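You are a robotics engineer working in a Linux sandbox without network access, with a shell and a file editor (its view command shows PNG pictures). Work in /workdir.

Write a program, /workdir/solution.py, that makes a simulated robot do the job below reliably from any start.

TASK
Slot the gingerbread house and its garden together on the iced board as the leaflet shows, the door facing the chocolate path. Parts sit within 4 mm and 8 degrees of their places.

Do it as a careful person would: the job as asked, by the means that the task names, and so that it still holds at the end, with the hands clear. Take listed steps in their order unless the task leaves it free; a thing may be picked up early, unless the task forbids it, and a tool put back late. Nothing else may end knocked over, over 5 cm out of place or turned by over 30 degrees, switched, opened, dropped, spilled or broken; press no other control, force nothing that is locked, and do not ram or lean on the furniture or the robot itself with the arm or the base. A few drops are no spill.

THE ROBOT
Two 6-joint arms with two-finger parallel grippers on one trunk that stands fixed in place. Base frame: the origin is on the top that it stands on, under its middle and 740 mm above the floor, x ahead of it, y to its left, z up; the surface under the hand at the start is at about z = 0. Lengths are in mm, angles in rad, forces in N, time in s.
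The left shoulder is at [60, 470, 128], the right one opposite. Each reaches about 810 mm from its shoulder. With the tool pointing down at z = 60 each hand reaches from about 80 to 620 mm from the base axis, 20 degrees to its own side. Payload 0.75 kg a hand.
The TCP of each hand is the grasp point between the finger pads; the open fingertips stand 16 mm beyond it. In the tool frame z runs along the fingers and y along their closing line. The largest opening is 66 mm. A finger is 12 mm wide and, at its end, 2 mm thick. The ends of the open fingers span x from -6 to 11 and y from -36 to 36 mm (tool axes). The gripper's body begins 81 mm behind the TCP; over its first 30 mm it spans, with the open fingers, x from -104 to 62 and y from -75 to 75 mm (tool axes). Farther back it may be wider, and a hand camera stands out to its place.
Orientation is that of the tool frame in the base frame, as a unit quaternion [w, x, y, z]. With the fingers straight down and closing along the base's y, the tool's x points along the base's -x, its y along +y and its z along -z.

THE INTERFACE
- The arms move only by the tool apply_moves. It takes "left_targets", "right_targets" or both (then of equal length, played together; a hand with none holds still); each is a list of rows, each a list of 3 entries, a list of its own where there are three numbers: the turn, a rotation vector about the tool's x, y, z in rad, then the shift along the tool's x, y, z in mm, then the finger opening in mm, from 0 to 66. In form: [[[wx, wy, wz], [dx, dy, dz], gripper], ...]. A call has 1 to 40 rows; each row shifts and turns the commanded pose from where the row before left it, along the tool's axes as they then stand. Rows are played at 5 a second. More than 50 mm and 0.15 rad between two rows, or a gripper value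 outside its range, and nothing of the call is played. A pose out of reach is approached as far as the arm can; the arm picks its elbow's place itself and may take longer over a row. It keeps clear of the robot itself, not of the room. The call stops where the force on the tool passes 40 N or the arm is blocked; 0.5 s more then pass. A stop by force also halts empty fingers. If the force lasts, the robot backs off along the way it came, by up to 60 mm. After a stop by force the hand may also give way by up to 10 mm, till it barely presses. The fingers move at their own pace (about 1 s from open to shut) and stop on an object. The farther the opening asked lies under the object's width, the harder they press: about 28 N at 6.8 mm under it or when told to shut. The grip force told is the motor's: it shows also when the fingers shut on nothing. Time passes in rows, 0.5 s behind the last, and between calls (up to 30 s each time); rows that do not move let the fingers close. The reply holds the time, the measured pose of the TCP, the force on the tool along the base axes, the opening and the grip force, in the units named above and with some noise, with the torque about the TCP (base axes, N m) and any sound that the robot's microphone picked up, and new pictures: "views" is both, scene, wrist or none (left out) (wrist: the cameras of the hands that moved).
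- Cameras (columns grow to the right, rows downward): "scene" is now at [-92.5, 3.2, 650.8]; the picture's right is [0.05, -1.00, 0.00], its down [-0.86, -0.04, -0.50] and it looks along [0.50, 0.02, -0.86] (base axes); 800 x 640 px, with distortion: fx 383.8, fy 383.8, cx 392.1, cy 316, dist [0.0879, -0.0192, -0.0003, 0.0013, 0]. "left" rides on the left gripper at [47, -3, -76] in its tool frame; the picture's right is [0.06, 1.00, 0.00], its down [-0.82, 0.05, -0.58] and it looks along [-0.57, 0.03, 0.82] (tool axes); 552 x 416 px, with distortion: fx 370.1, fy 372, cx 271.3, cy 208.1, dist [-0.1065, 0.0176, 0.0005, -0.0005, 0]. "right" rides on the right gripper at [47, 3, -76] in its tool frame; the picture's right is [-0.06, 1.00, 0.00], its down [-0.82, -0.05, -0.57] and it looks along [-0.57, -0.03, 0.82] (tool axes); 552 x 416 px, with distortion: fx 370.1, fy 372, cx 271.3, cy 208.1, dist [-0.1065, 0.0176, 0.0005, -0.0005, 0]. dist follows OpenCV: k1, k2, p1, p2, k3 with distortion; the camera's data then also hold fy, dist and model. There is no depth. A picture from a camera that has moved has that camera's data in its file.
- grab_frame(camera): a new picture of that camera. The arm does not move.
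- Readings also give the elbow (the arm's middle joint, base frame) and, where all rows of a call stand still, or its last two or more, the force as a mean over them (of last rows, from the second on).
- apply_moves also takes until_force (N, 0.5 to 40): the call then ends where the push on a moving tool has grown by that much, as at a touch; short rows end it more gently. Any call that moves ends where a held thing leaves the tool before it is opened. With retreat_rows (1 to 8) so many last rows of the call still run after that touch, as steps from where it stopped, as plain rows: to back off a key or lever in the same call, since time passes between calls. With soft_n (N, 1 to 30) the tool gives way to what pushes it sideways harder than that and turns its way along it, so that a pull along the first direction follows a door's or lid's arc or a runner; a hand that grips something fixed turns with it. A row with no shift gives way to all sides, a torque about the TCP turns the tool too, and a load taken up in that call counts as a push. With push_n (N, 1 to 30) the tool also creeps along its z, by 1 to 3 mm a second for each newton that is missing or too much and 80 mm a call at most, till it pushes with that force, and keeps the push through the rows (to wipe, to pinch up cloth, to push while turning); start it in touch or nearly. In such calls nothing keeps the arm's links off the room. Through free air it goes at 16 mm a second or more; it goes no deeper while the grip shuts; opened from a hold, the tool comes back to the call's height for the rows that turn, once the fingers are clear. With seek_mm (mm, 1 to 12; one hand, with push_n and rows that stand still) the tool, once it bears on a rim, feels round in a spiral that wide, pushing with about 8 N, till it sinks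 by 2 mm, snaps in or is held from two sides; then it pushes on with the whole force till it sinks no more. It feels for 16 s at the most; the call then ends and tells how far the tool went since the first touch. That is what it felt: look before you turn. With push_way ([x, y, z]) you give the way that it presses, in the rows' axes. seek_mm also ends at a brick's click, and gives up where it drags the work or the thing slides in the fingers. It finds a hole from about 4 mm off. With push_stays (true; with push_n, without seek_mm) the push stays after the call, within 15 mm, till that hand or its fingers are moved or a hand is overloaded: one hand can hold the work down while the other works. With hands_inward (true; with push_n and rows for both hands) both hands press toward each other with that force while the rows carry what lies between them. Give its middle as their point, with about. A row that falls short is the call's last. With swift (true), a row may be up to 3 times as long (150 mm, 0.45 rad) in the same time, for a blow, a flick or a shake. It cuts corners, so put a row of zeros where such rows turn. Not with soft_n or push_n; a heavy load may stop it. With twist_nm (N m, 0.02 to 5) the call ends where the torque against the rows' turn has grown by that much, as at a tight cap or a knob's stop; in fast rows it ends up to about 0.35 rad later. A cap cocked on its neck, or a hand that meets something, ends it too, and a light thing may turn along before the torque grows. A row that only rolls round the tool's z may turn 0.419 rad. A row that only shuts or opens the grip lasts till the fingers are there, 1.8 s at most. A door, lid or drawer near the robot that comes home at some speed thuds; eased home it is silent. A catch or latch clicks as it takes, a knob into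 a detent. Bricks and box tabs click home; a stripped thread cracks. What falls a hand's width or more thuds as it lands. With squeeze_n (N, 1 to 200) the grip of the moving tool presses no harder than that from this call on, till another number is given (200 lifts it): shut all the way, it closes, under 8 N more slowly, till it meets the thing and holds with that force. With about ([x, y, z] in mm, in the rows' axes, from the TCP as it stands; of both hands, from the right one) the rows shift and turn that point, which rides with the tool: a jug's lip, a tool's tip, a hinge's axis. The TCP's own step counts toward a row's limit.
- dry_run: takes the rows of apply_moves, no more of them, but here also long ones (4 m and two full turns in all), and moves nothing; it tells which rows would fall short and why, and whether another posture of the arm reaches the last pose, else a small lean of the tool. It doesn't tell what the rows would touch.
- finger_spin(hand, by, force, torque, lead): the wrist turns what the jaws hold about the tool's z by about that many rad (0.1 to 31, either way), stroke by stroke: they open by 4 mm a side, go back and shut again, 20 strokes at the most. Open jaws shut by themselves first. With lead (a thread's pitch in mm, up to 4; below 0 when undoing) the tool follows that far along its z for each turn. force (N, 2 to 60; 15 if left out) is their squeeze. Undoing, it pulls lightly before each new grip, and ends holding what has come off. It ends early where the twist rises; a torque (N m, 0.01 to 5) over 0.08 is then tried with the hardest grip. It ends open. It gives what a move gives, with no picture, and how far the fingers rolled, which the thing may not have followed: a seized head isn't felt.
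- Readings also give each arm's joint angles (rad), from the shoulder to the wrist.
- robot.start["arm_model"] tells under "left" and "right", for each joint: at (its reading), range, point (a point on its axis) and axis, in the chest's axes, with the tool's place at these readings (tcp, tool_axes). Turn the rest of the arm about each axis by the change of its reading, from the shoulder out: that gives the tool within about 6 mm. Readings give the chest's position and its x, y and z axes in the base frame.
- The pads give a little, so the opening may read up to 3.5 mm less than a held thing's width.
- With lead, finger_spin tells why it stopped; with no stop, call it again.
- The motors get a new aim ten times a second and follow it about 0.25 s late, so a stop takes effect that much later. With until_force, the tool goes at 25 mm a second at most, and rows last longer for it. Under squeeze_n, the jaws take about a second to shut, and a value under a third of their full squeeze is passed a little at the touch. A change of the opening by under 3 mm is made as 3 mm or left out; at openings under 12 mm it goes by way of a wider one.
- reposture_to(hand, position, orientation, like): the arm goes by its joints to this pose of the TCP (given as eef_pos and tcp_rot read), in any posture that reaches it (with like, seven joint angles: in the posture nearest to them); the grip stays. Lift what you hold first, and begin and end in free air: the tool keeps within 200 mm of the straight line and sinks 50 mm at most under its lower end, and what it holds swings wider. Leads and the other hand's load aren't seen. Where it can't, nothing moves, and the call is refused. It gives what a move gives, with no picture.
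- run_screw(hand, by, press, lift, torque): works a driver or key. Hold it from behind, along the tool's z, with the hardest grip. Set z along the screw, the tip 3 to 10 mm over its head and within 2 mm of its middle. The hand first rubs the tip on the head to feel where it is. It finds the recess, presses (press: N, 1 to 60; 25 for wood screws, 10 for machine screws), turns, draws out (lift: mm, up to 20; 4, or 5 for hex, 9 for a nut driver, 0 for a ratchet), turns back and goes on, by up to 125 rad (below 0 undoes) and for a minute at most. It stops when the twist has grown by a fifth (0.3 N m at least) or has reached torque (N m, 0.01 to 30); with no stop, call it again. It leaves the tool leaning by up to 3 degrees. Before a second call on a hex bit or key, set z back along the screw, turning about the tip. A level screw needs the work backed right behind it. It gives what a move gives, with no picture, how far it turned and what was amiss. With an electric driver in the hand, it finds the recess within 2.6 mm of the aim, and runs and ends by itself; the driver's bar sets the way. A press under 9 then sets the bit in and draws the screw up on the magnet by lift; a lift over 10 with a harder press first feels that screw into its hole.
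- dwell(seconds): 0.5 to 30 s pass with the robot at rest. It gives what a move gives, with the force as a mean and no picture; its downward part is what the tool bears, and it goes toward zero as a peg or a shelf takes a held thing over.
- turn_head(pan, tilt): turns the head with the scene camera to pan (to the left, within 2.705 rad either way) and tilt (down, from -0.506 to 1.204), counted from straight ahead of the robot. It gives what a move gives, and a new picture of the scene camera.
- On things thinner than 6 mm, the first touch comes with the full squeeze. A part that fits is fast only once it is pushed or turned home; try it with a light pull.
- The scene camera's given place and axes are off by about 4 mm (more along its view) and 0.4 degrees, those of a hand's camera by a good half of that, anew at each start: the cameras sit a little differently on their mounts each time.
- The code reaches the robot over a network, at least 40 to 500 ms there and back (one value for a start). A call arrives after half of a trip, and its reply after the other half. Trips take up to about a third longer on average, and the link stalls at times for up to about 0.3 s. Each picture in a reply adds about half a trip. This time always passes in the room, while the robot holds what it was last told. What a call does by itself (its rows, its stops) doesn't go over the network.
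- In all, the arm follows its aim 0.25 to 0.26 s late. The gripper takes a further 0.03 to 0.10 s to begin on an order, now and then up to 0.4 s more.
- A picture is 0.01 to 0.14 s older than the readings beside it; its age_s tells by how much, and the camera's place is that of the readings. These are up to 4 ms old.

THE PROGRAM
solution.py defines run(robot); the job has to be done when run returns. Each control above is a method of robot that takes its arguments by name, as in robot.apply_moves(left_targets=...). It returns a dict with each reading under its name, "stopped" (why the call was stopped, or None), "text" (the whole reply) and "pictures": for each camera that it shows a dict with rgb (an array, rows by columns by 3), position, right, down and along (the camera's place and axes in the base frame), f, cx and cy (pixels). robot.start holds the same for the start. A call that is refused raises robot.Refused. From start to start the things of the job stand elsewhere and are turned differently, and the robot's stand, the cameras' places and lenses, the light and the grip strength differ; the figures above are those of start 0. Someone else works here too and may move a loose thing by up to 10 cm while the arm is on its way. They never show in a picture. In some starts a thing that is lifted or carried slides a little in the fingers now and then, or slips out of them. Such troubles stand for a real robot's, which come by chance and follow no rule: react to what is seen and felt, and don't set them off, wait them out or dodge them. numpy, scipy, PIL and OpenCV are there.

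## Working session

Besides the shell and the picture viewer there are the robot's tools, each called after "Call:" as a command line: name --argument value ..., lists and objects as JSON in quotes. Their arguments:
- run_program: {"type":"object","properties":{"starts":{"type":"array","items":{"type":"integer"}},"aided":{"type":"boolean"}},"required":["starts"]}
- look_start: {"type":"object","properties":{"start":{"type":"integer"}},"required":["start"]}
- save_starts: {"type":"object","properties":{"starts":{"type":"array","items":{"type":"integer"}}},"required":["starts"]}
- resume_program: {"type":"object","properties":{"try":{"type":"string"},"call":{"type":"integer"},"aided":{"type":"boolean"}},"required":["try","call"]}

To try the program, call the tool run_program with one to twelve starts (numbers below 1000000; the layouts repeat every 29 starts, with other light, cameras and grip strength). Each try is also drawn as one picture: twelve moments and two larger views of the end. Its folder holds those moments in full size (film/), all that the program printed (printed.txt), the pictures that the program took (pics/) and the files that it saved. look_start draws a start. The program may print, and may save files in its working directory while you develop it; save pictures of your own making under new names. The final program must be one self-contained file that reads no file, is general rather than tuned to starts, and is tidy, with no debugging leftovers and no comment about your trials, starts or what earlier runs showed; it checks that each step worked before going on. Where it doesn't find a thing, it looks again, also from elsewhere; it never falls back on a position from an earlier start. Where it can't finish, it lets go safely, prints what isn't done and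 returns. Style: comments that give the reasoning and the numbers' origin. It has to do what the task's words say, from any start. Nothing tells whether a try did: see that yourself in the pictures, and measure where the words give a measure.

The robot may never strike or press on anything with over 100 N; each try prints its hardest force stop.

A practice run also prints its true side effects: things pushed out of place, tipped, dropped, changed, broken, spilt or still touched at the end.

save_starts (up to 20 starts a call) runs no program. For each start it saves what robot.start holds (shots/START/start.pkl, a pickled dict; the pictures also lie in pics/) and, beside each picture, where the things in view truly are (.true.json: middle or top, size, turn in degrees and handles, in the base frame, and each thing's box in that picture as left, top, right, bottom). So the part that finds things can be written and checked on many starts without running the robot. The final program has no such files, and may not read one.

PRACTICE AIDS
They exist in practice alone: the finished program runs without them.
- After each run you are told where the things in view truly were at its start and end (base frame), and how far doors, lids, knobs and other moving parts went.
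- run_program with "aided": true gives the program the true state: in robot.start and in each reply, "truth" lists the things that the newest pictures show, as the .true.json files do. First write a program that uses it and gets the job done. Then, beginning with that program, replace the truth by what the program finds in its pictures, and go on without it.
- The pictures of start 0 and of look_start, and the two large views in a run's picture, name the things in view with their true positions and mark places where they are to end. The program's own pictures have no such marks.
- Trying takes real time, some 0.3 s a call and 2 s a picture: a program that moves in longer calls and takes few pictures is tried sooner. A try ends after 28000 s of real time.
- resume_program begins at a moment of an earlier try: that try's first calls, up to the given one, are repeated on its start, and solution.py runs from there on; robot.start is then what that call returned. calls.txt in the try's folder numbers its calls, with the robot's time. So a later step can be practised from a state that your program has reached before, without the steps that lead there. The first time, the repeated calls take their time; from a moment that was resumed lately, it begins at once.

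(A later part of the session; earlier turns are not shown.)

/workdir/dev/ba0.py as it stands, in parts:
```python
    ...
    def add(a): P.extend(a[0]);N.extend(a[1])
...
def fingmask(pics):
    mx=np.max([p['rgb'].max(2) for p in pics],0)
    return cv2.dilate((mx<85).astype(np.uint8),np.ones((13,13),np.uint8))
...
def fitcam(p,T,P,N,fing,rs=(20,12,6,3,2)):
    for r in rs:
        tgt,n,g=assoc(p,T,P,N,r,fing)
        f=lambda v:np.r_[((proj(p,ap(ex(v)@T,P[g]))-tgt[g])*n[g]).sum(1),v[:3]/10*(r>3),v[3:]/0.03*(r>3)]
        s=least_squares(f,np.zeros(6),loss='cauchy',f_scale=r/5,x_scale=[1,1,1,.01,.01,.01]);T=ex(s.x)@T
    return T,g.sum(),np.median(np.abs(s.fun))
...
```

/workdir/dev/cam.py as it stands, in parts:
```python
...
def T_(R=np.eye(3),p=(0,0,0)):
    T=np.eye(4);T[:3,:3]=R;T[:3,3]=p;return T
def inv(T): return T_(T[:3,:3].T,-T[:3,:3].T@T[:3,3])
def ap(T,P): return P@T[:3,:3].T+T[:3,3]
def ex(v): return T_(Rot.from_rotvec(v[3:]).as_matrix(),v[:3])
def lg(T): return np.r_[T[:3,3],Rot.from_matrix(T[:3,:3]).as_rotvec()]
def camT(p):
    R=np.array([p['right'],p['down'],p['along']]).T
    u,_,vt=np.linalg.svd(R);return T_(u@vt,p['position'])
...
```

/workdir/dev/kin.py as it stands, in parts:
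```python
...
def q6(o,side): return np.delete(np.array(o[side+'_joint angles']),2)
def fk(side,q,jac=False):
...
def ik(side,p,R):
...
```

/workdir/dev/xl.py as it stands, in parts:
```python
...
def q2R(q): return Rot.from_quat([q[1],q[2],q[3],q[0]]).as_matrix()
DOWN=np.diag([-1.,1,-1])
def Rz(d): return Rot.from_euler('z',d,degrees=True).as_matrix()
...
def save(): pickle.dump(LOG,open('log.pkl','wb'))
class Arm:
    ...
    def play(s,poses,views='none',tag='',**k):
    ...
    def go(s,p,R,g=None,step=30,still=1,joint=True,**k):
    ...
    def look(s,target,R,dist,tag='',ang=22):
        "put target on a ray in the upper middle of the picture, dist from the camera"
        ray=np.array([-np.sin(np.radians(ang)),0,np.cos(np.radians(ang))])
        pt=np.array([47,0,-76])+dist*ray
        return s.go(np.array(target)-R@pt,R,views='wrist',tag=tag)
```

```bash
cd /workdir; cat > tmp/a.py <<'E'
import sys;sys.path.insert(0,'/workdir/dev')
from ba0 import *
def grav(side,q):
    p,R,J=fk(side,q,True);qq=q*SG[side]
    R1=rz(qq[0]);R2=R1@ry(qq[1]);e=SH[side]+R2@UP;w=p-R[:,2]*HAND
    pts=[((SH[side]+e)/2,0.8,2),((e+w)/2,0.75,3),(w+R[:,2]*90,0.9,6)]
    ax=J[3:].T;org=[SH[side],SH[side],e,w,w,w];t=np.zeros(6)
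    for c,m,n in pts:
        for j in range(n): t[j]+=np.cross(c-org[j],[0,0,-9.81*m])@ax[j]/1000
    return t
for run in('007_start21','007_start13'):
  out=pickle.load(open(f'tmp/{run}.pkl','rb'))
  for side in('left','right'):
    O=[o for o in out if o['side']==side and o['tag'] in('rand','small','down')]
    X=inv(O[0]['Tm'])@O[0]['c'];G=[grav(side,o['qm']) for o in O]
    if run=='007_start21': print(X.round(4))
    for mode in(0,1,2,3):
        def f(x,raw=False):
            r=[]
            for o,g in zip(O,G):
                q=o['qm']+x[:6]/1000+(mode>=1)*x[6:12]/1000*g+(mode>=2)*x[21:27]*(o['qc']-o['qm'])/10+(mode>=3)*(x[27:33]*np.sin(o['qm'])+x[33:39]*np.cos(o['qm']))/1000
                p,R=fk(side,q);Tc=T_(Rz(x[20]/10),[x[18],x[19],0])@T_(R,p)@ex(x[12:18]*[1,1,1,.001,.001,.001])@X
                d=Tc@inv(o['Tc']);c=ap(o['Tc']@inv(X),np.array([0,0,60.]))
                r.append(np.r_[ap(d,c)-c,lg(d)[3:]*200])
            if raw: return np.array(r)
            return np.r_[np.ravel(r),x*0.3/np.r_[[50]*6,[10]*6,2,2,2,4,4,4,1,1,5,[1]*6,[10]*12]]
        s=least_squares(f,np.zeros(39));x=s.x
        print(run,side,mode,'rms',f(x,True).std(0).round(2),'off',x[:6].round(0),'flex',x[6:12].round(1),'cam',x[12:18].round(1),'b',x[18:21].round(1),x[21:27].round(1) if mode>=2 else '',x[27:].round(0) if mode>=3 else '')
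    print('cmd-mot range',np.percentile([o['qc']-o['qm'] for o in O],[5,95],axis=0).round(3)*1000)
E
python3 tmp/a.py
```

```text
[[  0.0581  -0.8168  -0.574   48.0905]
 [  0.9983   0.0478   0.033   -3.842 ]
 [  0.0005  -0.575    0.8182 -76.0796]
 [  0.       0.       0.       1.    ]]
007_start21 left 0 rms [0.26 0.26 0.3  0.22 0.2  0.24] off [ 13.   6.  -1. -21. -22.  56.] flex [ 0. -0. -0.  0. -0. -0.] cam [-2.6  0.8  2.7 -6.2 -0.3 -0.4] b [-0.7 -2.6  7.1]  
007_start21 left 1 rms [0.2  0.29 0.29 0.22 0.18 0.25] off [ 13.   9.  -8. -21. -23.  57.] flex [-0.  -0.3  1.9 -1.8 -7.8  0. ] cam [-2.6  0.9  2.2 -6.1 -0.4 -0.4] b [-0.6 -2.4  6.9]  
007_start21 left 2 rms [0.2  0.28 0.28 0.21 0.19 0.24] off [ 13.   9.  -6. -21. -23.  57.] flex [  0.   -0.3   1.4  -2.3 -10.1  -0. ] cam [-2.6  0.9  2.2 -6.2 -0.2 -0.4] b [-0.6 -2.4  7. ] [ 0.1 -0.1 -0.1 -0.4 -0.5 -0.8] 
007_start21 left 3 rms [0.2  0.19 0.26 0.2  0.17 0.17] off [  3.  10. -17. -23. -41.  58.] flex [ 0.   0.2  5.9 -1.  -8.8  0. ] cam [-2.5  0.9  1.4 -6.  -0.4 -0.4] b [-0.5 -1.5  7.2] [ 0.3 -0.1 -0.2  0.1 -0.5 -0.1] [ 8. -4. -9.  2. 18. -1.  9.  1. -3.  2.  4.  1.]
cmd-mot range [[ -5. -22. -14.  -4.  -6.  -9.]
 [  2.  20.   7.   6.  11.   5.]]
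[[ -0.062   -0.8158  -0.5749  47.3776]
 [  0.9981  -0.0508  -0.0357   3.3238]
 [ -0.0001  -0.576    0.8174 -75.6649]
 [  0.       0.       0.       1.    ]]
007_start21 right 0 rms [0.14 0.24 0.21 0.18 0.23 0.2 ] off [  9.  11. -11. -55.  34.   0.] flex [-0. -0. -0.  0. -0.  0.] cam [-1.2  1.7  0.7  0.1  2.   0. ] b [0.2 1.  6.3]  
007_start21 right 1 rms [0.15 0.23 0.19 0.19 0.23 0.2 ] off [ 10.  15. -19. -55.  34.   0.] flex [-0.  -0.3  1.8 -1.7 -1.5 -0. ] cam [-1.2  1.7  0.4  0.1  1.9  0. ] b [0.2 0.7 6.1]  
007_start21 right 2 rms [0.14 0.22 0.17 0.2  0.23 0.16] off [ 10.  15. -17. -55.  33.   0.] flex [-0.  -0.3  1.1 -2.  -1.2 -0. ] cam [-1.2  1.7  0.4  0.1  2.   0. ] b [0.2 0.7 6.2] [-0.1 -0.1 -0.1 -0.  -0.2  1.2] 
007_start21 right 3 rms [0.12 0.2  0.16 0.2  0.23 0.15] off [ 11.  14. -16. -53.  33.  -0.] flex [-0.   0.1  1.2 -1.2  3.3 -0. ] cam [-1.2  1.7 -0.1  0.   2.1 -0. ] b [0.2 0.6 5.8] [-0.1 -0.1 -0.1 -0.1 -0.3  1.1] [-2. -1. -0.  1. -1.  0.  2. -1. -3. -2. -5. -0.]
cmd-mot range [[ -4. -42.  -5.   1. -13.  -6.]
 [  3.   6.  16.  10.   2.   7.]]
007_start13 left 0 rms [0.17 0.13 0.17 0.17 0.19 0.2 ] off [ 21.  -1.   3. -75.  -3.  38.] flex [ 0. -0. -0.  0.  0. -0.] cam [-2.2 -0.5  2.5 -0.5  1.  -0.2] b [-0.6 -4.4  0.3]  
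007_start13 left 1 rms [0.15 0.13 0.16 0.16 0.19 0.2 ] off [ 21.  -2.  10. -75.  -2.  37.] flex [-0.   0.1 -1.9  2.4  3.4 -0. ] cam [-2.3 -0.5  2.7 -0.5  1.  -0.2] b [-0.6 -4.5  0.4]  
007_start13 left 2 rms [0.15 0.11 0.16 0.15 0.18 0.2 ] off [ 21.  -2.  13. -74.  -3.  37.] flex [-0.   0.1 -2.8  1.7  4.6  0. ] cam [-2.3 -0.5  2.7 -0.6  0.9 -0.2] b [-0.6 -4.5  0.5] [ 0.4 -0.   0.1  0.5  0.5  0.1] 
007_start13 left 3 rms [0.13 0.12 0.15 0.16 0.17 0.19] off [ 28.  -2.   4. -70.   1.  38.] flex [-0.   0.3 -0.4 -2.4  7.   0. ] cam [-2.2 -0.6  2.5 -0.6  1.  -0.2] b [-0.6 -4.1  0.6] [ 0.4  0.   0.1  0.5  0.5 -0.1] [-7.  0. -1. -2. -3. -0. -1.  0. -2. -4. -4. -1.]
cmd-mot range [[ -6. -23. -16.  -3.  -8.  -9.]
 [  2.  20.   8.   7.  10.   4.]]
007_start13 right 0 rms [0.16 0.17 0.17 0.26 0.22 0.2 ] off [ 17.   1.  -3.  14. -48.  36.] flex [-0.  0.  0. -0.  0. -0.] cam [ 2.3  0.7 -2.7 -3.4 -1.8  0.2] b [-0.2 -2.6 -9.5]  
007_start13 right 1 rms [0.16 0.17 0.17 0.24 0.22 0.2 ] off [ 17.   2. -14.  14. -48.  36.] flex [-0.  -0.   3.  -2.3 -4.7  0. ] cam [ 2.3  0.7 -3.  -3.4 -1.8  0.2] b [-0.2 -2.7 -9.5]  
007_start13 right 2 rms [0.16 0.17 0.17 0.24 0.22 0.19] off [ 17.   1. -12.  14. -48.  36.] flex [ 0.   0.   2.5 -1.9 -4.5  0. ] cam [ 2.3  0.7 -3.  -3.4 -1.8  0.2] b [-0.2 -2.7 -9.5] [ 0.2  0.  -0.2  0.5 -0.2  0.5] 
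007_start13 right 3 rms [0.16 0.15 0.14 0.23 0.22 0.18] off [ 17.  -2.  -8.  15. -58.  36.] flex [ 0.  -0.   2.8  0.4  1.4 -0. ] cam [ 2.3  0.7 -2.9 -3.3 -1.8  0.2] b [-0.2 -2.6 -9.6] [ 0.2 -0.  -0.3  0.4 -0.2  0.6] [-0.  4. -4.  2. 10.  0. -1.  2. -5. -2. -3.  1.]
cmd-mot range [[ -5. -46.  -4.   6. -15.  -7.]
 [  3.   4.  25.  11.   2.   4.]]
```

```bash
cd /workdir; cat > solution.py <<'E'
import sys; sys.path.insert(0,'/workdir/dev')
from xl import *
def run(robot):
    A={'left':Arm(robot,'left'),'right':Arm(robot,'right')}
    home={'left':[300,380,260],'right':[300,-400,260]}
    for s in A: A[s].go(home[s],DOWN)
    s='left';a=A[s];a.go([290,130,200],DOWN)
    q0=ik(s,np.array([330,70,130.]),Rz(-50)@DOWN)
    a.go(*fk(s,q0),tag='step0')
    for j,amp in ((0,12),(1,32),(2,24),(3,14),(4,16),(5,12)):
        st=2 if j==1 else 1.5
        for k in np.r_[np.arange(0,amp,st),np.arange(amp,-amp,-st)[::1]]:
            q=q0.copy();q[j]+=k*0.001
            a.play([fk(s,q)],tag=f'step{j}')
        a.play([fk(s,q0)],tag=f'step{j}')
    # dither
    rng=np.random.default_rng(0)
    D=np.array([6,24,14,9,11,9])*0.001
    for t in range(12):
        q1=q0+rng.normal(0,0.02,6)
        a.go(*fk(s,q1),tag='pre')
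        if t%2==0: seq=[1.6,-1.4,1.3,-1.2,1.1,-1,.9,-.8,.7,-.6,0,0]
        else: seq=np.repeat([1.4,-1.25,1.1,-1,.9,-.8,.7,0],2)
        a.play([fk(s,q1+k*D) for k in seq],tag='dither%d'%(t%2))
    save()
E
cat > tmp/a.py <<'E'
import sys;sys.path.insert(0,'/workdir/dev')
from ba0 import *
import glob
L=pickle.load(open(sorted(glob.glob('runs/*/log.pkl'))[-1],'rb'))
def qest(o,s):
    q=q6(o,s);p,R,J=fk(s,q,True)
    e=np.r_[(o[s+'_eef_pos']-p)/0.06,Rot.from_matrix(q2R(o[s+'_tcp_rot'])@R.T).as_rotvec()/0.0006,np.zeros(6)]
    return q+np.linalg.lstsq(np.vstack([J[:3]/0.06,J[3:]/0.0006,np.eye(6)/0.0008]),e,rcond=None)[0]
q0=ik('left',np.array([330,70,130.]),Rz(-50)@DOWN)
for j in range(6):
    print(j,' '.join(f"{(ik('left',l['p'],l['R'])-q0)[j]*1000:.0f}:{(qest(l['o'],'left')-q0)[j]*1000:.1f}" for l in L[4:] if l['tag']==f'step{j}'))
for l in L:
    if l['tag'] in('pre','dither0','dither1'): print(l['tag'],((ik('left',l['p'],l['R'])-qest(l['o'],'left'))*1000).round(1),(l['o']['left_eef_pos']-l['p']).round(1))
E
```

```text
(no output)
```

Call:
run_program --starts '[21]'

```text
start 21: the program crashed; ended at 190 s after 218 calls; force stops 0; side effects: none; picture: runs/008_start21/film.png
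truly, at the start (base frame, mm): iced house board middle [314.0, 43.0, 13.0], turned -89.0 degrees; gingerbread side wall middle [320.0, 396.0, 54.0], turned -84.0 degrees; door gable middle [370.0, 402.0, 67.0], turned -84.0 degrees; gingerbread roof panel middle [265.0, -325.0, 32.0], turned 0.0 degrees; biscuit tree middle [433.0, 288.0, 56.0], turned -84.0 degrees; biscuit fence middle [415.0, -197.0, 33.0], turned -90.0 degrees; lollipop middle [310.0, -169.0, 45.0], turned -90.0 degrees; gingerbread side wall middle [270.0, 391.0, 54.0], turned -84.0 degrees; window gable middle [419.0, 408.0, 67.0], turned -84.0 degrees; gingerbread roof panel middle [385.0, -325.0, 32.0], turned 0.0 degrees; biscuit tree middle [383.0, 283.0, 56.0], turned -84.0 degrees; biscuit fence middle [365.0, -197.0, 33.0], turned -90.0 degrees; lollipop middle [310.0, -222.0, 45.0], turned -90.0 degrees; gingerbread chimney middle [245.0, -195.0, 41.0], turned -90.0 degrees; gingerbread man middle [333.0, 277.0, 54.0], turned -84.0 degrees; biscuit snowman middle [284.0, 272.0, 54.0], turned -84.0 degrees
truly, at the end (base frame, mm): iced house board middle [314.0, 43.0, 13.0], turned -89.0 degrees; gingerbread side wall middle [320.0, 396.0, 54.0], turned -84.0 degrees; door gable middle [370.0, 402.0, 67.0], turned -84.0 degrees; gingerbread roof panel middle [265.0, -325.0, 32.0], turned 0.0 degrees; biscuit tree middle [433.0, 288.0, 56.0], turned -84.0 degrees; biscuit fence middle [415.0, -197.0, 33.0], turned -90.0 degrees; lollipop middle [310.0, -169.0, 45.0], turned -90.0 degrees; gingerbread side wall middle [270.0, 391.0, 54.0], turned -84.0 degrees; window gable middle [419.0, 408.0, 67.0], turned -84.0 degrees; gingerbread roof panel middle [385.0, -325.0, 32.0],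 turned 0.0 degrees; biscuit tree middle [383.0, 283.0, 56.0], turned -84.0 degrees; biscuit fence middle [365.0, -197.0, 33.0], turned -90.0 degrees; lollipop middle [310.0, -222.0, 45.0], turned -90.0 degrees; gingerbread chimney middle [245.0, -195.0, 41.0], turned -90.0 degrees; gingerbread man middle [333.0, 277.0, 54.0], turned -84.0 degrees; biscuit snowman middle [284.0, 272.0, 54.0], turned -84.0 degrees
d [330.  70. 130.] err [ 1.  -0.6  0. ] [-0.3 -0.1 -0.1] None [2.0, -2.0, 0.7] 66.0
202 step5 left t 177.2 cmd [330.  70. 130.] err [ 1.  -0.5  0. ] [-0.3 -0.1  0. ] None [0.9, 0.1, -0.3] 66.0
203 step5 left t 178.0 cmd [330.  70. 130.] err [ 0.9 -0.5  0. ] [-0.2 -0.1  0.1] None [0.0, -1.5, -0.7] 66.0
204 step5 left t 178.8 cmd [330.  70. 130.] err [ 0.9 -0.4  0. ] [-0.2 -0.1  0.2] None [0.8, -1.3, 0.3] 66.0
205 step5 left t 179.7 cmd [330.  70. 130.] err [ 0.9 -0.4  0. ] [-0.2 -0.1  0.3] None [0.5, -0.8, 0.7] 66.0
206 step5 left t 180.6 cmd [330.  70. 130.] err [ 0.6  0.1 -0.1] [-0.2 -0.1  0. ] None [1.6, -3.2, 2.0] 66.0
207 step5 left t 181.6 cmd [330.  70. 130.] err [ 0.5 -0.  -0.2] [-0.2  0.1  0.1] None [2.3, -5.0, 1.8] 66.0
208 step5 left t 182.4 cmd [330.  70. 130.] err [ 0.5  0.1 -0.2] [-0.2  0.1  0.2] None [2.8, -4.2, 1.7] 66.0
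209 step5 left t 183.2 cmd [330.  70. 130.] err [ 0.6  0.1 -0.3] [-0.2  0.1  0.3] None [2.6, -4.5, 2.6] 66.0
210 step5 left t 184.1 cmd [330.  70. 130.] err [ 0.3 -0.  -0.3] [-0.3  0.1 -0.1] None [-2.0, 0.2, -0.3] 66.0
211 step5 left t 184.9 cmd [330.  70. 130.] err [ 0.3 -0.1 -0.3] [-0.3  0.1  0. ] None [-0.1, 0.0, -0.3] 66.0
212 step5 left t 185.7 cmd [330.  70. 130.] err [ 0.4 -0.1 -0.3] [-0.3  0.1  0.1] None [-0.3, -0.1, 0.7] 66.0
213 step5 left t 186.6 cmd [330.  70. 130.] err [ 0.4 -0.1 -0.2] [-0.3  0.1  0.2] None [-0.6, -0.6, 0.0] 66.0
214 step5 left t 187.4 cmd [330.  70. 130.] err [ 0.5 -0.1 -0.2] [-0.3  0.1  0.3] None [0.0, -0.5, -0.2] 66.0
215 step5 left t 188.3 cmd [330.  70. 130.] err [ 0.5 -0.2 -0.2] [-0.3  0.1 -0.3] None [-1.7, 0.9, -0.1] 66.0
216 pre left t 189.3 cmd [328.1  69.9 127.5] err [2.3 0.  2.3] [-0.2  0.1 -0.1] None [3.2, -2.9, 1.6] 66.0
Traceback (most recent call last):
  File "solution.py", line 24, in run
    a.play([fk(s,q1+k*D) for k in seq],tag='dither%d'%(t%2))
    ~~~~~~^^^^^^^^^^^^^^^^^^^^^^^^^^^^^^^^^^^^^^^^^^^^^^^^^^
  File "/workdir/dev/xl.py", line 22, in play
    o=s.r.apply_moves(**{s.side+'_targets':rows},views=views,**k)
Refused: row 2 steps farther than a row can; nothing moved
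```

```bash
cd /workdir; python3 tmp/a.py
```

```text
0 45:48.5 57:53.8 69:68.3 81:80.5 93:87.2 105:102.6 93:94.7 81:81.6 69:73.9 57:58.2 45:48.2 33:36.1 21:23.3 9:12.6 45:40.4
1 -210:-213.8 -198:-213.9 -186:-207.0 -174:-192.8 -162:-181.2 -174:-181.4 -186:-181.4 -198:-182.1 -210:-190.3 -222:-202.5 -234:-216.1 -246:-228.7 -258:-240.6 -222:-240.8
2 285:284.4 297:300.4 309:310.2 321:325.6 333:336.1 321:336.3 309:318.7 297:310.7 285:295.2 273:284.7 261:271.0 249:261.2 237:246.0 273:272.5
3 12:14.3 24:19.5 36:32.3 48:46.8 60:58.1 48:56.2 36:43.5 24:31.1 12:17.6 0:7.5 -12:-9.5 -24:-19.5 -36:-29.9 0:-4.1
4 -38:-45.5 -26:-32.7 -14:-22.6 -2:-10.9 10:1.1 -2:1.1 -14:-8.9 -26:-29.5 -38:-35.9 -50:-46.4 -62:-65.4 -74:-73.1 -86:-78.5 -50:-60.0
5 57:48.3 69:64.6 81:76.9 93:90.5 105:101.2 93:95.7 81:87.7 69:72.0 57:57.9 45:49.8 33:35.2 21:24.4 9:8.7 45:38.8
```

```bash
cd /workdir; python3 - <<'E'
s=open('solution.py').read()
s=s.replace("def run(robot):","def run(robot):\n    try: main(robot)\n    finally: save()\ndef main(robot):")
s=s.replace("D=np.array([6,24,14,9,11,9])*0.001","D=np.array([6,24,-14,9,-11,9])*0.001")
open('solution.py','w').write(s)
E
```

```text
(no output)
```

Call:
run_program --starts '[21]' --aided true

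```text
start 21: the program ran to its end; ended at 242 s after 240 calls; force stops 0; side effects: none; picture: runs/009_start21/film.png
truly, at the start (base frame, mm): iced house board middle [314.0, 43.0, 13.0], turned -89.0 degrees; gingerbread side wall middle [320.0, 396.0, 54.0], turned -84.0 degrees; door gable middle [370.0, 402.0, 67.0], turned -84.0 degrees; gingerbread roof panel middle [265.0, -325.0, 32.0], turned 0.0 degrees; biscuit tree middle [433.0, 288.0, 56.0], turned -84.0 degrees; biscuit fence middle [415.0, -197.0, 33.0], turned -90.0 degrees; lollipop middle [310.0, -169.0, 45.0], turned -90.0 degrees; gingerbread side wall middle [270.0, 391.0, 54.0], turned -84.0 degrees; window gable middle [419.0, 408.0, 67.0], turned -84.0 degrees; gingerbread roof panel middle [385.0, -325.0, 32.0], turned 0.0 degrees; biscuit tree middle [383.0, 283.0, 56.0], turned -84.0 degrees; biscuit fence middle [365.0, -197.0, 33.0], turned -90.0 degrees; lollipop middle [310.0, -222.0, 45.0], turned -90.0 degrees; gingerbread chimney middle [245.0, -195.0, 41.0], turned -90.0 degrees; gingerbread man middle [333.0, 277.0, 54.0], turned -84.0 degrees; biscuit snowman middle [284.0, 272.0, 54.0], turned -84.0 degrees
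truly, at the end (base frame, mm): iced house board middle [314.0, 43.0, 13.0], turned -89.0 degrees; gingerbread side wall middle [320.0, 396.0, 54.0], turned -84.0 degrees; door gable middle [370.0, 402.0, 67.0], turned -84.0 degrees; gingerbread roof panel middle [265.0, -325.0, 32.0], turned 0.0 degrees; biscuit tree middle [433.0, 288.0, 56.0], turned -84.0 degrees; biscuit fence middle [415.0, -197.0, 33.0], turned -90.0 degrees; lollipop middle [310.0, -169.0, 45.0], turned -90.0 degrees; gingerbread side wall middle [270.0, 391.0, 54.0], turned -84.0 degrees; window gable middle [419.0, 408.0, 67.0], turned -84.0 degrees; gingerbread roof panel middle [385.0, -325.0, 32.0], turned 0.0 degrees; biscuit tree middle [383.0, 283.0, 56.0], turned -84.0 degrees; biscuit fence middle [365.0, -197.0, 33.0], turned -90.0 degrees; lollipop middle [310.0, -222.0, 45.0], turned -90.0 degrees; gingerbread chimney middle [245.0, -195.0, 41.0], turned -90.0 degrees; gingerbread man middle [333.0, 277.0, 54.0], turned -84.0 degrees; biscuit snowman middle [284.0, 272.0, 54.0], turned -84.0 degrees
.3 -0.1] None [-0.3, 0.0, -1.5] 66.0
218 pre left t 192.8 cmd [326.9  60.8 125.1] err [-0.7  2.2  4.2] [-0.5  0.2  0.5] None [-6.4, 9.6, -0.6] 66.0
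219 dither1 left t 196.7 cmd [326.9  60.8 125.1] err [-0.3 -1.  -1.1] [-0.2  0.3  0.2] None [2.9, -7.2, 3.2] 66.0
220 pre left t 197.9 cmd [355.4  78.3 139.7] err [ -0.6   0.2 -14.6] [ 1.3  1.2 -0.2] None [3.5, -3.3, -2.8] 66.0
221 dither0 left t 201.0 cmd [355.4  78.3 139.7] err [ 0.8  0.5 -7.8] [0.6 0.7 0.2] None [1.1, -2.1, -3.7] 66.0
222 pre left t 202.2 cmd [324.   62.1 120.7] err [3.  0.8 6.9] [-0.8 -0.5  0. ] None [-0.9, 3.1, 0.1] 66.0
223 dither1 left t 206.0 cmd [324.   62.1 120.7] err [ 1.  -0.3 -2.1] [-0.1  0.3  0. ] None [4.8, -8.1, 2.0] 66.0
224 pre left t 207.1 cmd [328.7  62.6 133.6] err [  1.2   1.9 -12.7] [1.1 1.2 0.4] None [2.5, -1.7, -3.2] 66.0
225 dither0 left t 210.1 cmd [328.7  62.6 133.6] err [ 0.5 -0.  -6.3] [0.5 0.4 0. ] None [1.8, -2.1, -0.8] 66.0
226 pre left t 211.2 cmd [336.2  74.4 133. ] err [ 0.6 -2.2 -7.2] [ 0.4  0.3 -0.4] None [4.1, -6.5, -1.0] 66.0
227 dither1 left t 215.0 cmd [336.2  74.4 133. ] err [ 0.7 -1.1 -3.1] [-0.2  0.3  0.2] None [5.1, -7.3, 2.7] 66.0
228 pre left t 216.0 cmd [331.1  69.2 126.7] err [2.3 1.3 0.7] [0.2 0.2 0.1] None [3.5, -3.7, 2.5] 66.0
229 dither0 left t 219.0 cmd [331.1  69.2 126.7] err [ 0.2  0.4 -3.7] [0.3 0.4 0.1] None [0.6, 0.2, -1.2] 66.0
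230 pre left t 220.3 cmd [316.3  69.6 121.1] err [1.  1.1 4. ] [-0.8 -0.1  0.1] None [-6.5, 9.8, -2.7] 66.0
231 dither1 left t 224.1 cmd [316.3  69.6 121.1] err [-0.  -1.6 -2.2] [-0.2  0.2 -0.2] None [-0.4, 0.1, -2.0] 66.0
232 pre left t 225.2 cmd [318.5  64.7 115.3] err [0.2 0.7 3.5] [-0.2  0.1  0.4] None [-1.0, 3.8, 0.7] 66.0
233 dither0 left t 228.2 cmd [318.5  64.7 115.3] err [ 0.2  0.3 -3.8] [ 0.3  0.4 -0.1] None [-1.1, 2.2, -2.2] 66.0
234 pre left t 229.2 cmd [339.5  73.3 123.7] err [ -1.1  -0.7 -11. ] [ 1.1  0.7 -0. ] None [7.0, -12.1, 0.4] 66.0
235 dither1 left t 233.1 cmd [339.5  73.3 123.7] err [ 0.3 -0.8 -3.9] [-0.1  0.2 -0. ] None [2.5, -4.9, -0.7] 66.0
236 pre left t 234.1 cmd [329.5  81.6 130.9] err [  2.3  -1.8 -10.1] [0.7 0.5 0.2] None [8.1, -10.3, -0.3] 66.0
237 dither0 left t 237.1 cmd [329.5  81.6 130.9] err [ 0.2  0.3 -7.4] [ 0.4  0.5 -0. ] None [1.7, -2.6, -2.2] 66.0
238 pre left t 238.2 cmd [322.7  69.2 113.8] err [-0.   2.7  5.1] [-0.7  0.2 -0. ] None [-5.9, 9.5, -1.1] 66.0
239 dither1 left t 242.0 cmd [322.7  69.2 113.8] err [ 0.1 -1.1 -2.1] [-0.2  0.2 -0. ] None [-0.8, -0.1, -0.6] 66.0
```

```bash
cd /workdir; python3 tmp/a.py
```

```text
0 0:-2.6 1:-2.4 3:-2.4 4:0.5 6:1.1 7:3.1 9:5.6 11:5.7 12:6.8 11:7.5 9:7.6 7:7.6 6:7.4 4:7.3 3:5.2 1:3.5 0:1.8 -1:1.7 -3:-0.1 -5:-1.4 -6:-3.1 -7:-4.5 -9:-6.5 -10:-7.8 0:-4.7
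1 0:-10.5 2:-10.3 4:-10.0 6:-7.4 8:-7.0 10:-6.9 12:-6.5 14:0.3 16:2.8 18:2.8 20:3.8 22:4.6 24:6.1 26:13.0 28:14.6 30:15.1 32:15.5 30:16.5 28:17.3 26:17.5 24:17.6 22:17.8 20:17.5 18:17.9 16:17.5 14:17.6 12:17.6 10:17.6 8:17.3 6:17.3 4:17.2 2:16.9 0:16.8 -2:16.4 -4:15.6 -6:15.5 -8:14.7 -10:14.3 -12:14.0 -14:12.6 -16:6.7 -18:6.4 -20:6.3 -22:5.8 -24:6.0 -26:1.1 -28:-1.1 -30:-1.4 0:-2.0
2 0:-4.5 2:-4.4 3:-0.1 4:0.4 6:1.1 8:2.7 9:3.2 10:3.9 12:6.9 14:7.5 15:12.4 16:13.1 18:13.2 20:19.7 21:19.0 22:19.0 24:21.9 22:21.7 21:20.6 20:21.0 18:18.8 16:17.9 15:12.2 14:12.0 12:11.4 10:11.4 9:10.3 8:8.8 6:7.9 4:-0.3 3:1.3 2:0.3 0:-3.9 -2:-4.3 -3:-3.8 -4:-4.7 -6:-4.9 -8:-5.2 -9:-7.1 -11:-7.8 -12:-14.5 -13:-17.5 -15:-17.9 -16:-19.0 -18:-22.7 -20:-23.8 -21:-29.6 -22:-32.8 0:-16.3
3 0:4.2 2:4.8 3:4.8 5:4.5 6:5.1 8:5.1 9:5.2 11:13.7 12:13.7 14:13.7 14:13.7 13:13.7 11:13.7 10:13.7 8:13.7 7:13.6 5:9.0 4:9.0 2:9.0 1:8.5 -1:2.7 -2:3.3 -4:3.3 -5:3.3 -7:-2.0 -8:-2.3 -10:-2.3 -11:-2.3 -13:-8.7 0:0.4
4 0:-1.7 2:-1.7 3:-1.8 4:0.1 6:0.1 8:0.6 9:0.2 10:0.7 12:0.7 14:4.6 15:4.7 16:4.7 14:4.7 13:4.8 12:4.8 10:5.6 8:4.9 7:5.8 6:8.4 4:3.0 2:2.5 1:2.4 -0:2.4 -2:2.0 -4:1.9 -5:-3.3 -6:-3.3 -8:-3.3 -10:-3.3 -11:-3.3 -12:-6.9 -14:-6.2 -16:-7.4 0:-7.5
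5 0:-0.7 2:-0.7 3:-0.7 5:-0.9 6:-0.8 8:4.9 9:3.8 11:3.8 12:3.8 11:3.9 9:3.8 8:3.8 6:3.9 5:3.8 3:4.2 2:4.2 0:-4.3 -1:-4.7 -3:-4.8 -4:-4.8 -6:-4.9 -7:-4.9 -9:-8.8 -10:-8.8 0:-10.1
pre [  5.6  -2.6  15.3  -5.6 -10.9   8.1] [ 2.2 -0.4  3.3]
dither0 [ 2.4 -7.3 -2.6 -1.9  2.8  4.7] [ 0.6  0.5 -4.3]
pre [ 4.7 14.1 -8.7 -8.3 -0.4 -1.8] [-0.7  2.2  4.2]
dither1 [ 1.4 -3.4  2.1 -7.3  1.2 -0.8] [-0.3 -1.  -1.1]
pre [  0.3 -27.5  -3.7  -2.6   0.8   4. ] [ -0.6   0.2 -14.6]
dither0 [  3.6 -15.6  -0.5  -4.1   0.    1.5] [ 0.8  0.5 -7.8]
pre [ 6.4 12.2  3.1 -0.8  1.   6. ] [3.  0.8 6.9]
dither1 [ 3.5 -5.1  1.1 -5.3  2.7  4.4] [ 1.  -0.3 -2.1]
pre [  7.2 -23.6  -3.9  -7.6   0.4   2.2] [  1.2   1.9 -12.7]
dither0 [  2.2 -12.7  -0.4  -3.3   1.8   3.7] [ 0.5 -0.  -6.3]
pre [ -1.7 -18.9   6.7   0.4   2.7   5.9] [ 0.6 -2.2 -7.2]
dither1 [ 2.6 -6.6  0.2 -6.5  6.1  1.3] [ 0.7 -1.1 -3.1]
pre [  6.1  -4.2   9.2  -1.4 -10.    5.2] [2.3 1.3 0.7]
dither0 [ 2.2 -6.8 -1.5 -3.3  0.6  1.7] [ 0.2  0.4 -3.7]
pre [ 5.7 12.5 -6.5 -6.6  5.7  5.6] [1.  1.1 4. ]
dither1 [-0.1 -5.3  1.3 -4.3  5.2  3.8] [-0.  -1.6 -2.2]
pre [ 2.9  5.3  3.3 -4.1 -6.9 -4.3] [0.2 0.7 3.5]
dither0 [ 1.6 -7.7 -0.4 -2.1  0.3  2.8] [ 0.2  0.3 -3.8]
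pre [ -2.7 -24.4   3.   -0.   -2.4  -2. ] [ -1.1  -0.7 -11. ]
dither1 [ 1.3 -6.9 -1.7 -4.5  6.7  2.4] [ 0.3 -0.8 -3.9]
pre [  2.7 -26.6   8.5  -2.1   3.5  -0.1] [  2.3  -1.8 -10.1]
dither0 [  2.1 -11.3  -7.1  -3.4   7.9   3. ] [ 0.2  0.3 -7.4]
pre [  6.6  18.1 -12.   -8.9   3.    8.2] [-0.   2.7  5.1]
dither1 [ 0.6 -4.5  0.5 -4.3  4.8  2. ] [ 0.1 -1.1 -2.1]
```

```bash
cd /workdir; cat > dev/xc.py <<'E'
"exploration helpers: calibration on the board, friction-aware servo"
from an1 import *
def qest(o,s):
    q=q6(o,s);p,R,J=fk(s,q,True)
    e=np.r_[(o[s+'_eef_pos']-p)/0.06,Rot.from_matrix(q2R(o[s+'_tcp_rot'])@R.T).as_rotvec()/0.0006,np.zeros(6)]
    return q+np.linalg.lstsq(np.vstack([J[:3]/0.06,J[3:]/0.0006,np.eye(6)/0.0008]),e,rcond=None)[0]
def FK(s,q): p,R=fk(s,q);return T_(R,p)
def IK(s,T): return ik(s,T[:3,3],T[:3,:3])
def calibrate(obs,B0):
    "obs: (side,q,X,T board in camera)"
    def f(x):
        B=B0@ex(np.r_[x[24:26],0,0,0,x[26]/1000]);r=[]
        for s,q,X,T in obs:
            k=0 if s=='left' else 12
            Tc=FK(s,q+x[k:k+6]/1000)@ex(x[k+6:k+12]*[1,1,1,.001,.001,.001])@X
            d=inv(B)@Tc@T;c=ap(inv(T),np.array([0,0,180.]))
            r.append(np.r_[ap(d,c)-c,lg(d)[3:]*200]/0.25)
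        return np.r_[np.ravel(r),x/np.r_[np.tile([20,15,15,45,45,45,2,2,2,4,4,4],2),5,5,30]]
    s=least_squares(f,np.zeros(27));x=s.x
    print('calib',x.round(1),s.fun[:-27].std())
    return x,B0@ex(np.r_[x[24:26],0,0,0,x[26]/1000])
class CArm(Arm):
    def __init__(s,robot,side):
        super().__init__(robot,side);s.off=np.zeros(6);s.o=robot.start
        s.X=inv(T_(s.R,s.p))@camT(robot.start['pictures'][side])
    def play(s,*a,**k):
        o=super().play(*a,**k);s.o=o;s.q=qest(o,s.side)
        if o['stopped']: s.p,s.R=s.pm,s.Rm
        LOG[-1].update(T=s.T(),Tc=s.T()@s.X)
        return o
    def T(s): return FK(s.side,s.q+s.off)
    def to(s,T,**k):
        q=IK(s.side,T)
        return s.go(*fk(s.side,q-s.off),**k)
    def servo(s,T,n=4,**k):
        qd=IK(s.side,T)-s.off
        for i in range(n):
            e=qd-s.q;u=ik(s.side,s.p,s.R)-s.q
            d=lg(inv(T)@s.T())
            if np.linalg.norm(d[:2])<0.7 and abs(d[2])<1.5 and np.linalg.norm(d[3:])<0.01: break
            up=np.array([3,12,2,3,5,3])*.001;dn=-np.array([3,16,5,3,4,3])*.001
            u=np.where(e>0.0015,np.maximum(u,up),np.where(e<-0.0015,np.minimum(u,dn),u))
            s.play([fk(s.side,qd+u)]*2,tag='servo')
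        print('servo',i,lg(inv(T)@s.T()).round(3))
def truth(o):
    t=o['truth'];return t['things'] if isinstance(t,dict) else t
def setup(robot):
    LOG.append(dict(tag='start',o=robot.start,side=None))
    b=[t for t in truth(robot.start) if t['name'].startswith('iced')][0];B=T_(Rz(b['yaw']),[*b['centre'][:2],0])
    A={s:CArm(robot,s) for s in('left','right')}
    home={'left':[300,380,260],'right':[300,-400,260]}
    for s in A: A[s].go(home[s],DOWN)
    obs=[]
    for s,sg in (('left',1),('right',-1)):
        a=A[s];a.go([290,sg*160,200],DOWN);os_=[]
        for yaw,tilt,az,dist in ((-20,0,0,230),(-140,0,0,230),(-80,25,-60,250),(40,28,-110,220),(40,30,-30,200)):
            R=Rz(az*sg)@Ry(-tilt)@Rz(-az*sg)@Rz(yaw*sg)@DOWN
            o=a.look([b['centre'][0]-30,b['centre'][1]+(sg*40-10),26],R,dist,tag='cal')
            if o: os_.append((o,a.q))
        fing=fingmask([o['pictures'][s] for o,q in os_])
        for o,q in os_:
            p=o['pictures'][s];c=camT(p);best=None
            for y in (-4,-2,0,2,4):
                T,n,e=fitcam(p,inv(T_(np.eye(3),c[:3,3])@T_(Rz(y))@T_(c[:3,:3]))@B,P,N,fing,(30,20,12,6,3,2))
                if best is None or n/(e+0.2)>best[1]/(best[2]+0.2): best=T,n,e
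            print(s,best[1:])
            if best[1]>80 and best[2]<0.35: obs.append((s,q,a.X,best[0]))
        a.go([290,sg*160,200],DOWN);a.go(home[s],DOWN)
    x,B=calibrate(obs,B)
    for s,k in (('left',0),('right',12)):
        A[s].off=x[k:k+6]/1000;A[s].X=ex(x[k+6:k+12]*[1,1,1,.001,.001,.001])@A[s].X
    print('board',B[:3,3],np.degrees(lg(B)[5]))
    return A['left'],A['right'],B
def viewT(a,target,R,dist,ang=22):
    ray=np.array([-np.sin(np.radians(ang)),0,np.cos(np.radians(ang))])
    return T_(R,np.array(target)-R@(np.array([47,0,-76])+dist*ray))
E
cat > solution.py <<'E'
import sys; sys.path.insert(0,'/workdir/dev')
from xc import *
def run(robot):
    try: main(robot)
    finally: save()
def main(robot):
    L,R,B=setup(robot)
    th=truth(robot.start)
    def show(a,b,name,sg,dz=45,dist=175):
        S=T_(DOWN,[280,sg*130,230])
        a.to(S,views='wrist',tag='held_'+name)
        b.to(viewT(b,[280,sg*130,230-dz],Rz(sg*90)@Ry(-58)@DOWN,dist,28),views='wrist',tag='face_'+name)
        LOG[-1]['holder']=FK(a.side,qest(b.o,a.side)+a.off)
    # the gripper itself
    R.to(T_(DOWN,[280,-150,250]))
    for yaw in (0,90,-90,-180):
        for g in (66,8):
            L.to(T_(Rz(yaw)@DOWN,[280,130,200]),g=g,still=5,views='wrist',tag='self')
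            R.to(viewT(R,[280,130,270],Rz(90)@Ry(-62)@DOWN,330,30),views='wrist',tag='grip')
            LOG[-1]['holder']=FK('left',qest(R.o,'left')+L.off)
    R.to(T_(Rz(90)@Ry(-58)@DOWN,[280,-120,230]))
    L.to(T_(Rz(-90)@DOWN,[280,200,230]))
    seen=set()
    for t in th:
        n=t['name'].split()[-1] if 'gable' not in t['name'] else t['name'].split()[0]
        if n in seen or n not in('wall','door','window','tree','man','snowman'): continue
        seen.add(n)
        Rg=Rz(t['yaw'])@DOWN;c=np.array([*t['centre'][:2],t['foot_top_z'][1]-10])
        L.to(T_(Rg,[*c[:2],230]),g=28);L.to(T_(Rg,c+[0,0,40]));L.servo(T_(Rg,c+[0,0,40]));L.to(T_(Rg,c),joint=False,step=10);L.servo(T_(Rg,c))
        L.go(L.p,L.R,g=0,still=6,views='wrist',tag='grasp_'+n);G=L.T()
        L.to(T_(Rg,c+[0,0,30]),joint=False,step=8);L.to(T_(Rg,[*c[:2],255]),joint=False);L.to(T_(DOWN,[280,200,255]))
        show(L,R,n,1,dz=t['size'][2]/2-10,dist=215 if n in('door','window') else 185)
        R.to(T_(Rz(90)@Ry(-58)@DOWN,[280,-120,230]))
        L.to(T_(DOWN,[280,200,255]));L.to(T_(Rg,[*c[:2],255]));L.to(T_(p=[0,0,30])@G,joint=False);L.servo(T_(p=[0,0,22])@G);L.servo(T_(p=[0,0,14])@G)
        L.to(G,joint=False,step=4,tag='back');L.go(L.p,L.R,g=28,still=5);L.to(T_(Rg,[*c[:2],230]),joint=False)
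E
```

```text
(no output)
```

Call:
run_program --starts '[21]' --aided true

```text
start 21: the program ran to its end; ended at 336 s after 179 calls; force stops 0; side effects: gb tree broken; gb snowman broken; picture: runs/010_start21/film.png
truly, at the start (base frame, mm): iced house board middle [314.0, 43.0, 13.0], turned -89.0 degrees; gingerbread side wall middle [320.0, 396.0, 54.0], turned -84.0 degrees; door gable middle [370.0, 402.0, 67.0], turned -84.0 degrees; gingerbread roof panel middle [265.0, -325.0, 32.0], turned 0.0 degrees; biscuit tree middle [433.0, 288.0, 56.0], turned -84.0 degrees; biscuit fence middle [415.0, -197.0, 33.0], turned -90.0 degrees; lollipop middle [310.0, -169.0, 45.0], turned -90.0 degrees; gingerbread side wall middle [270.0, 391.0, 54.0], turned -84.0 degrees; window gable middle [419.0, 408.0, 67.0], turned -84.0 degrees; gingerbread roof panel middle [385.0, -325.0, 32.0], turned 0.0 degrees; biscuit tree middle [383.0, 283.0, 56.0], turned -84.0 degrees; biscuit fence middle [365.0, -197.0, 33.0], turned -90.0 degrees; lollipop middle [310.0, -222.0, 45.0], turned -90.0 degrees; gingerbread chimney middle [245.0, -195.0, 41.0], turned -90.0 degrees; gingerbread man middle [333.0, 277.0, 54.0], turned -84.0 degrees; biscuit snowman middle [284.0, 272.0, 54.0], turned -84.0 degrees
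truly, at the end (base frame, mm): iced house board middle [314.0, 43.0, 13.0], turned -89.0 degrees; gingerbread side wall middle [306.0, 396.0, 59.0], turned -83.0 degrees; door gable middle [353.0, 401.0, 66.0], turned -83.0 degrees; gingerbread roof panel middle [265.0, -325.0, 32.0], turned 0.0 degrees; biscuit tree middle [-14651.0, 3044.0, -60692.0], turned -83.0 degrees; biscuit fence middle [415.0, -197.0, 33.0], turned -90.0 degrees; lollipop middle [310.0, -169.0, 45.0], turned -90.0 degrees; gingerbread side wall middle [266.0, 390.0, 54.0], turned -83.0 degrees; window gable middle [400.0, 406.0, 65.0], turned -83.0 degrees; gingerbread roof panel middle [385.0, -325.0, 32.0], turned 0.0 degrees; biscuit tree middle [380.0, 283.0, 56.0], turned -83.0 degrees; biscuit fence middle [365.0, -197.0, 33.0], turned -90.0 degrees; lollipop middle [310.0, -222.0, 45.0], turned -90.0 degrees; gingerbread chimney middle [245.0, -195.0, 41.0], turned -90.0 degrees; gingerbread man middle [342.0, 329.0, 43.0], turned -14.0 degrees; biscuit snowman middle [-14655.0, 14044.0, -60694.0], turned -83.0 degrees
75.8 121.5] err [-0.   0.3  8.2] [-1.3 -0.6  0.1] None [0.5, 0.5, 4.0] 27.5
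160 servo left t 302.6 cmd [282.2 278.7 123.8] err [-1.6 -0.1  5.3] [-1.1 -0.7 -0.3] None [-4.7, 2.9, -0.9] 27.5
161 servo left t 303.7 cmd [280.  275.1 124.8] err [-0.6  3.1  4.5] [-0.6 -0.6 -0.2] None [-4.6, 5.8, -2.4] 27.5
162 servo left t 304.7 cmd [281.3 273.8 137. ] err [-2.4  3.2 -4.1] [0.5 1.4 0.1] None [1.1, -0.7, -4.6] 27.5
servo 3 [ 0.171 -1.139 -2.865  0.002 -0.007 -0.004]
163  left t 306.5 cmd [280.3 277.1  90.2] err [-0.2 -1.2  8.1] [-1.  -0.5  0.1] None [0.8, -0.1, 5.1] 27.5
164 servo left t 307.6 cmd [280.3 278.4  82.1] err [-0.1 -1.6  7.1] [-1.3 -0.6 -0.2] None [-1.5, 0.7, 3.9] 27.5
servo 1 [-0.276 -0.166  0.96  -0.002 -0.007  0.004]
165 grasp_snowman left t 310.0 cmd [280.3 278.4  82.1] err [-0.2 -1.3  6.1] [-1.3 -0.5 -0.2] None [-0.9, 1.8, 1.7] 10.2
166  left t 311.9 cmd [280.1 277.  120.1] err [-1.9  1.4 -5. ] [ 0.4  0.9 -0.1] None [0.3, -1.1, -6.5] 10.2
167  left t 313.7 cmd [279.6 277.1 255.9] err [-0.   0.7 -4. ] [-0.   0.6 -0.1] None [0.2, -1.5, -6.4] 10.2
168  left t 316.8 cmd [277.2 206.2 256.4] err [-2.1  5.   5.3] [-0.8 -0.1 -0.2] None [-5.2, 6.5, -5.0] 10.2
169 held_snowman left t 318.2 cmd [278.8 136.9 232. ] err [-2.4  4.9  5.4] [-0.5 -0.1 -0.1] None [-4.6, 8.5, -4.2] 10.2
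170 face_snowman right t 320.3 cmd [288.6  33.  214.9] err [-2.1 -2.1  0.1] [-0.3 -0.4  0.3] None [-5.8, -9.6, -1.1] 66.0
171  right t 322.4 cmd [ 287.2 -120.8  237.2] err [ 2.   2.4 -6.6] [-0.7  0.4  0. ] None [7.0, 7.0, 0.6] 66.0
172  left t 323.9 cmd [277.2 206.2 256.4] err [ 0.6 -2.1 -2.3] [ 0.   0.4 -0.1] None [6.4, -8.2, 2.8] 10.2
173  left t 326.9 cmd [279.6 277.1 255.9] err [1.  0.1 0.5] [-0.3  0.7  0.1] None [7.1, -7.0, 3.2] 10.2
174  left t 328.8 cmd [279.9 277.  118.1] err [-1.2  0.8  7.9] [-1.1 -0.6  0.1] None [0.2, 0.1, 4.7] 10.2
175 servo left t 329.8 cmd [280.1 277.1 101.4] err [-0.7  0.2  7.5] [-1.2 -0.4  0.2] None [1.1, 0.9, 4.4] 10.2
servo 1 [ 0.4   -0.497  1.257  0.005  0.    -0.001]
176 servo left t 330.8 cmd [280.  277.3  94.1] err [-0.3 -0.   7.6] [-1.2 -0.3  0.1] None [1.0, 0.1, 4.4] 10.2
servo 1 [ 0.335 -0.276  0.49   0.003  0.001  0.001]
177 back left t 332.1 cmd [280.1 277.1  88.2] err [-0.6 -1.   6.9] [-0.6 -0.4 -0.3] None [0.8, -1.5, 4.1] 10.2
178  left t 334.1 cmd [280.1 277.1  88.2] err [-0.6 -0.5  6.6] [-0.8 -0.3 -0. ] None [0.6, -1.5, 3.5] 28.2
179  left t 335.9 cmd [279.7 277.  230.9] err [-1.1  1.5 -4.5] [ 0.2  0.8 -0. ] None [0.9, -0.8, -5.4] 28.2
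```

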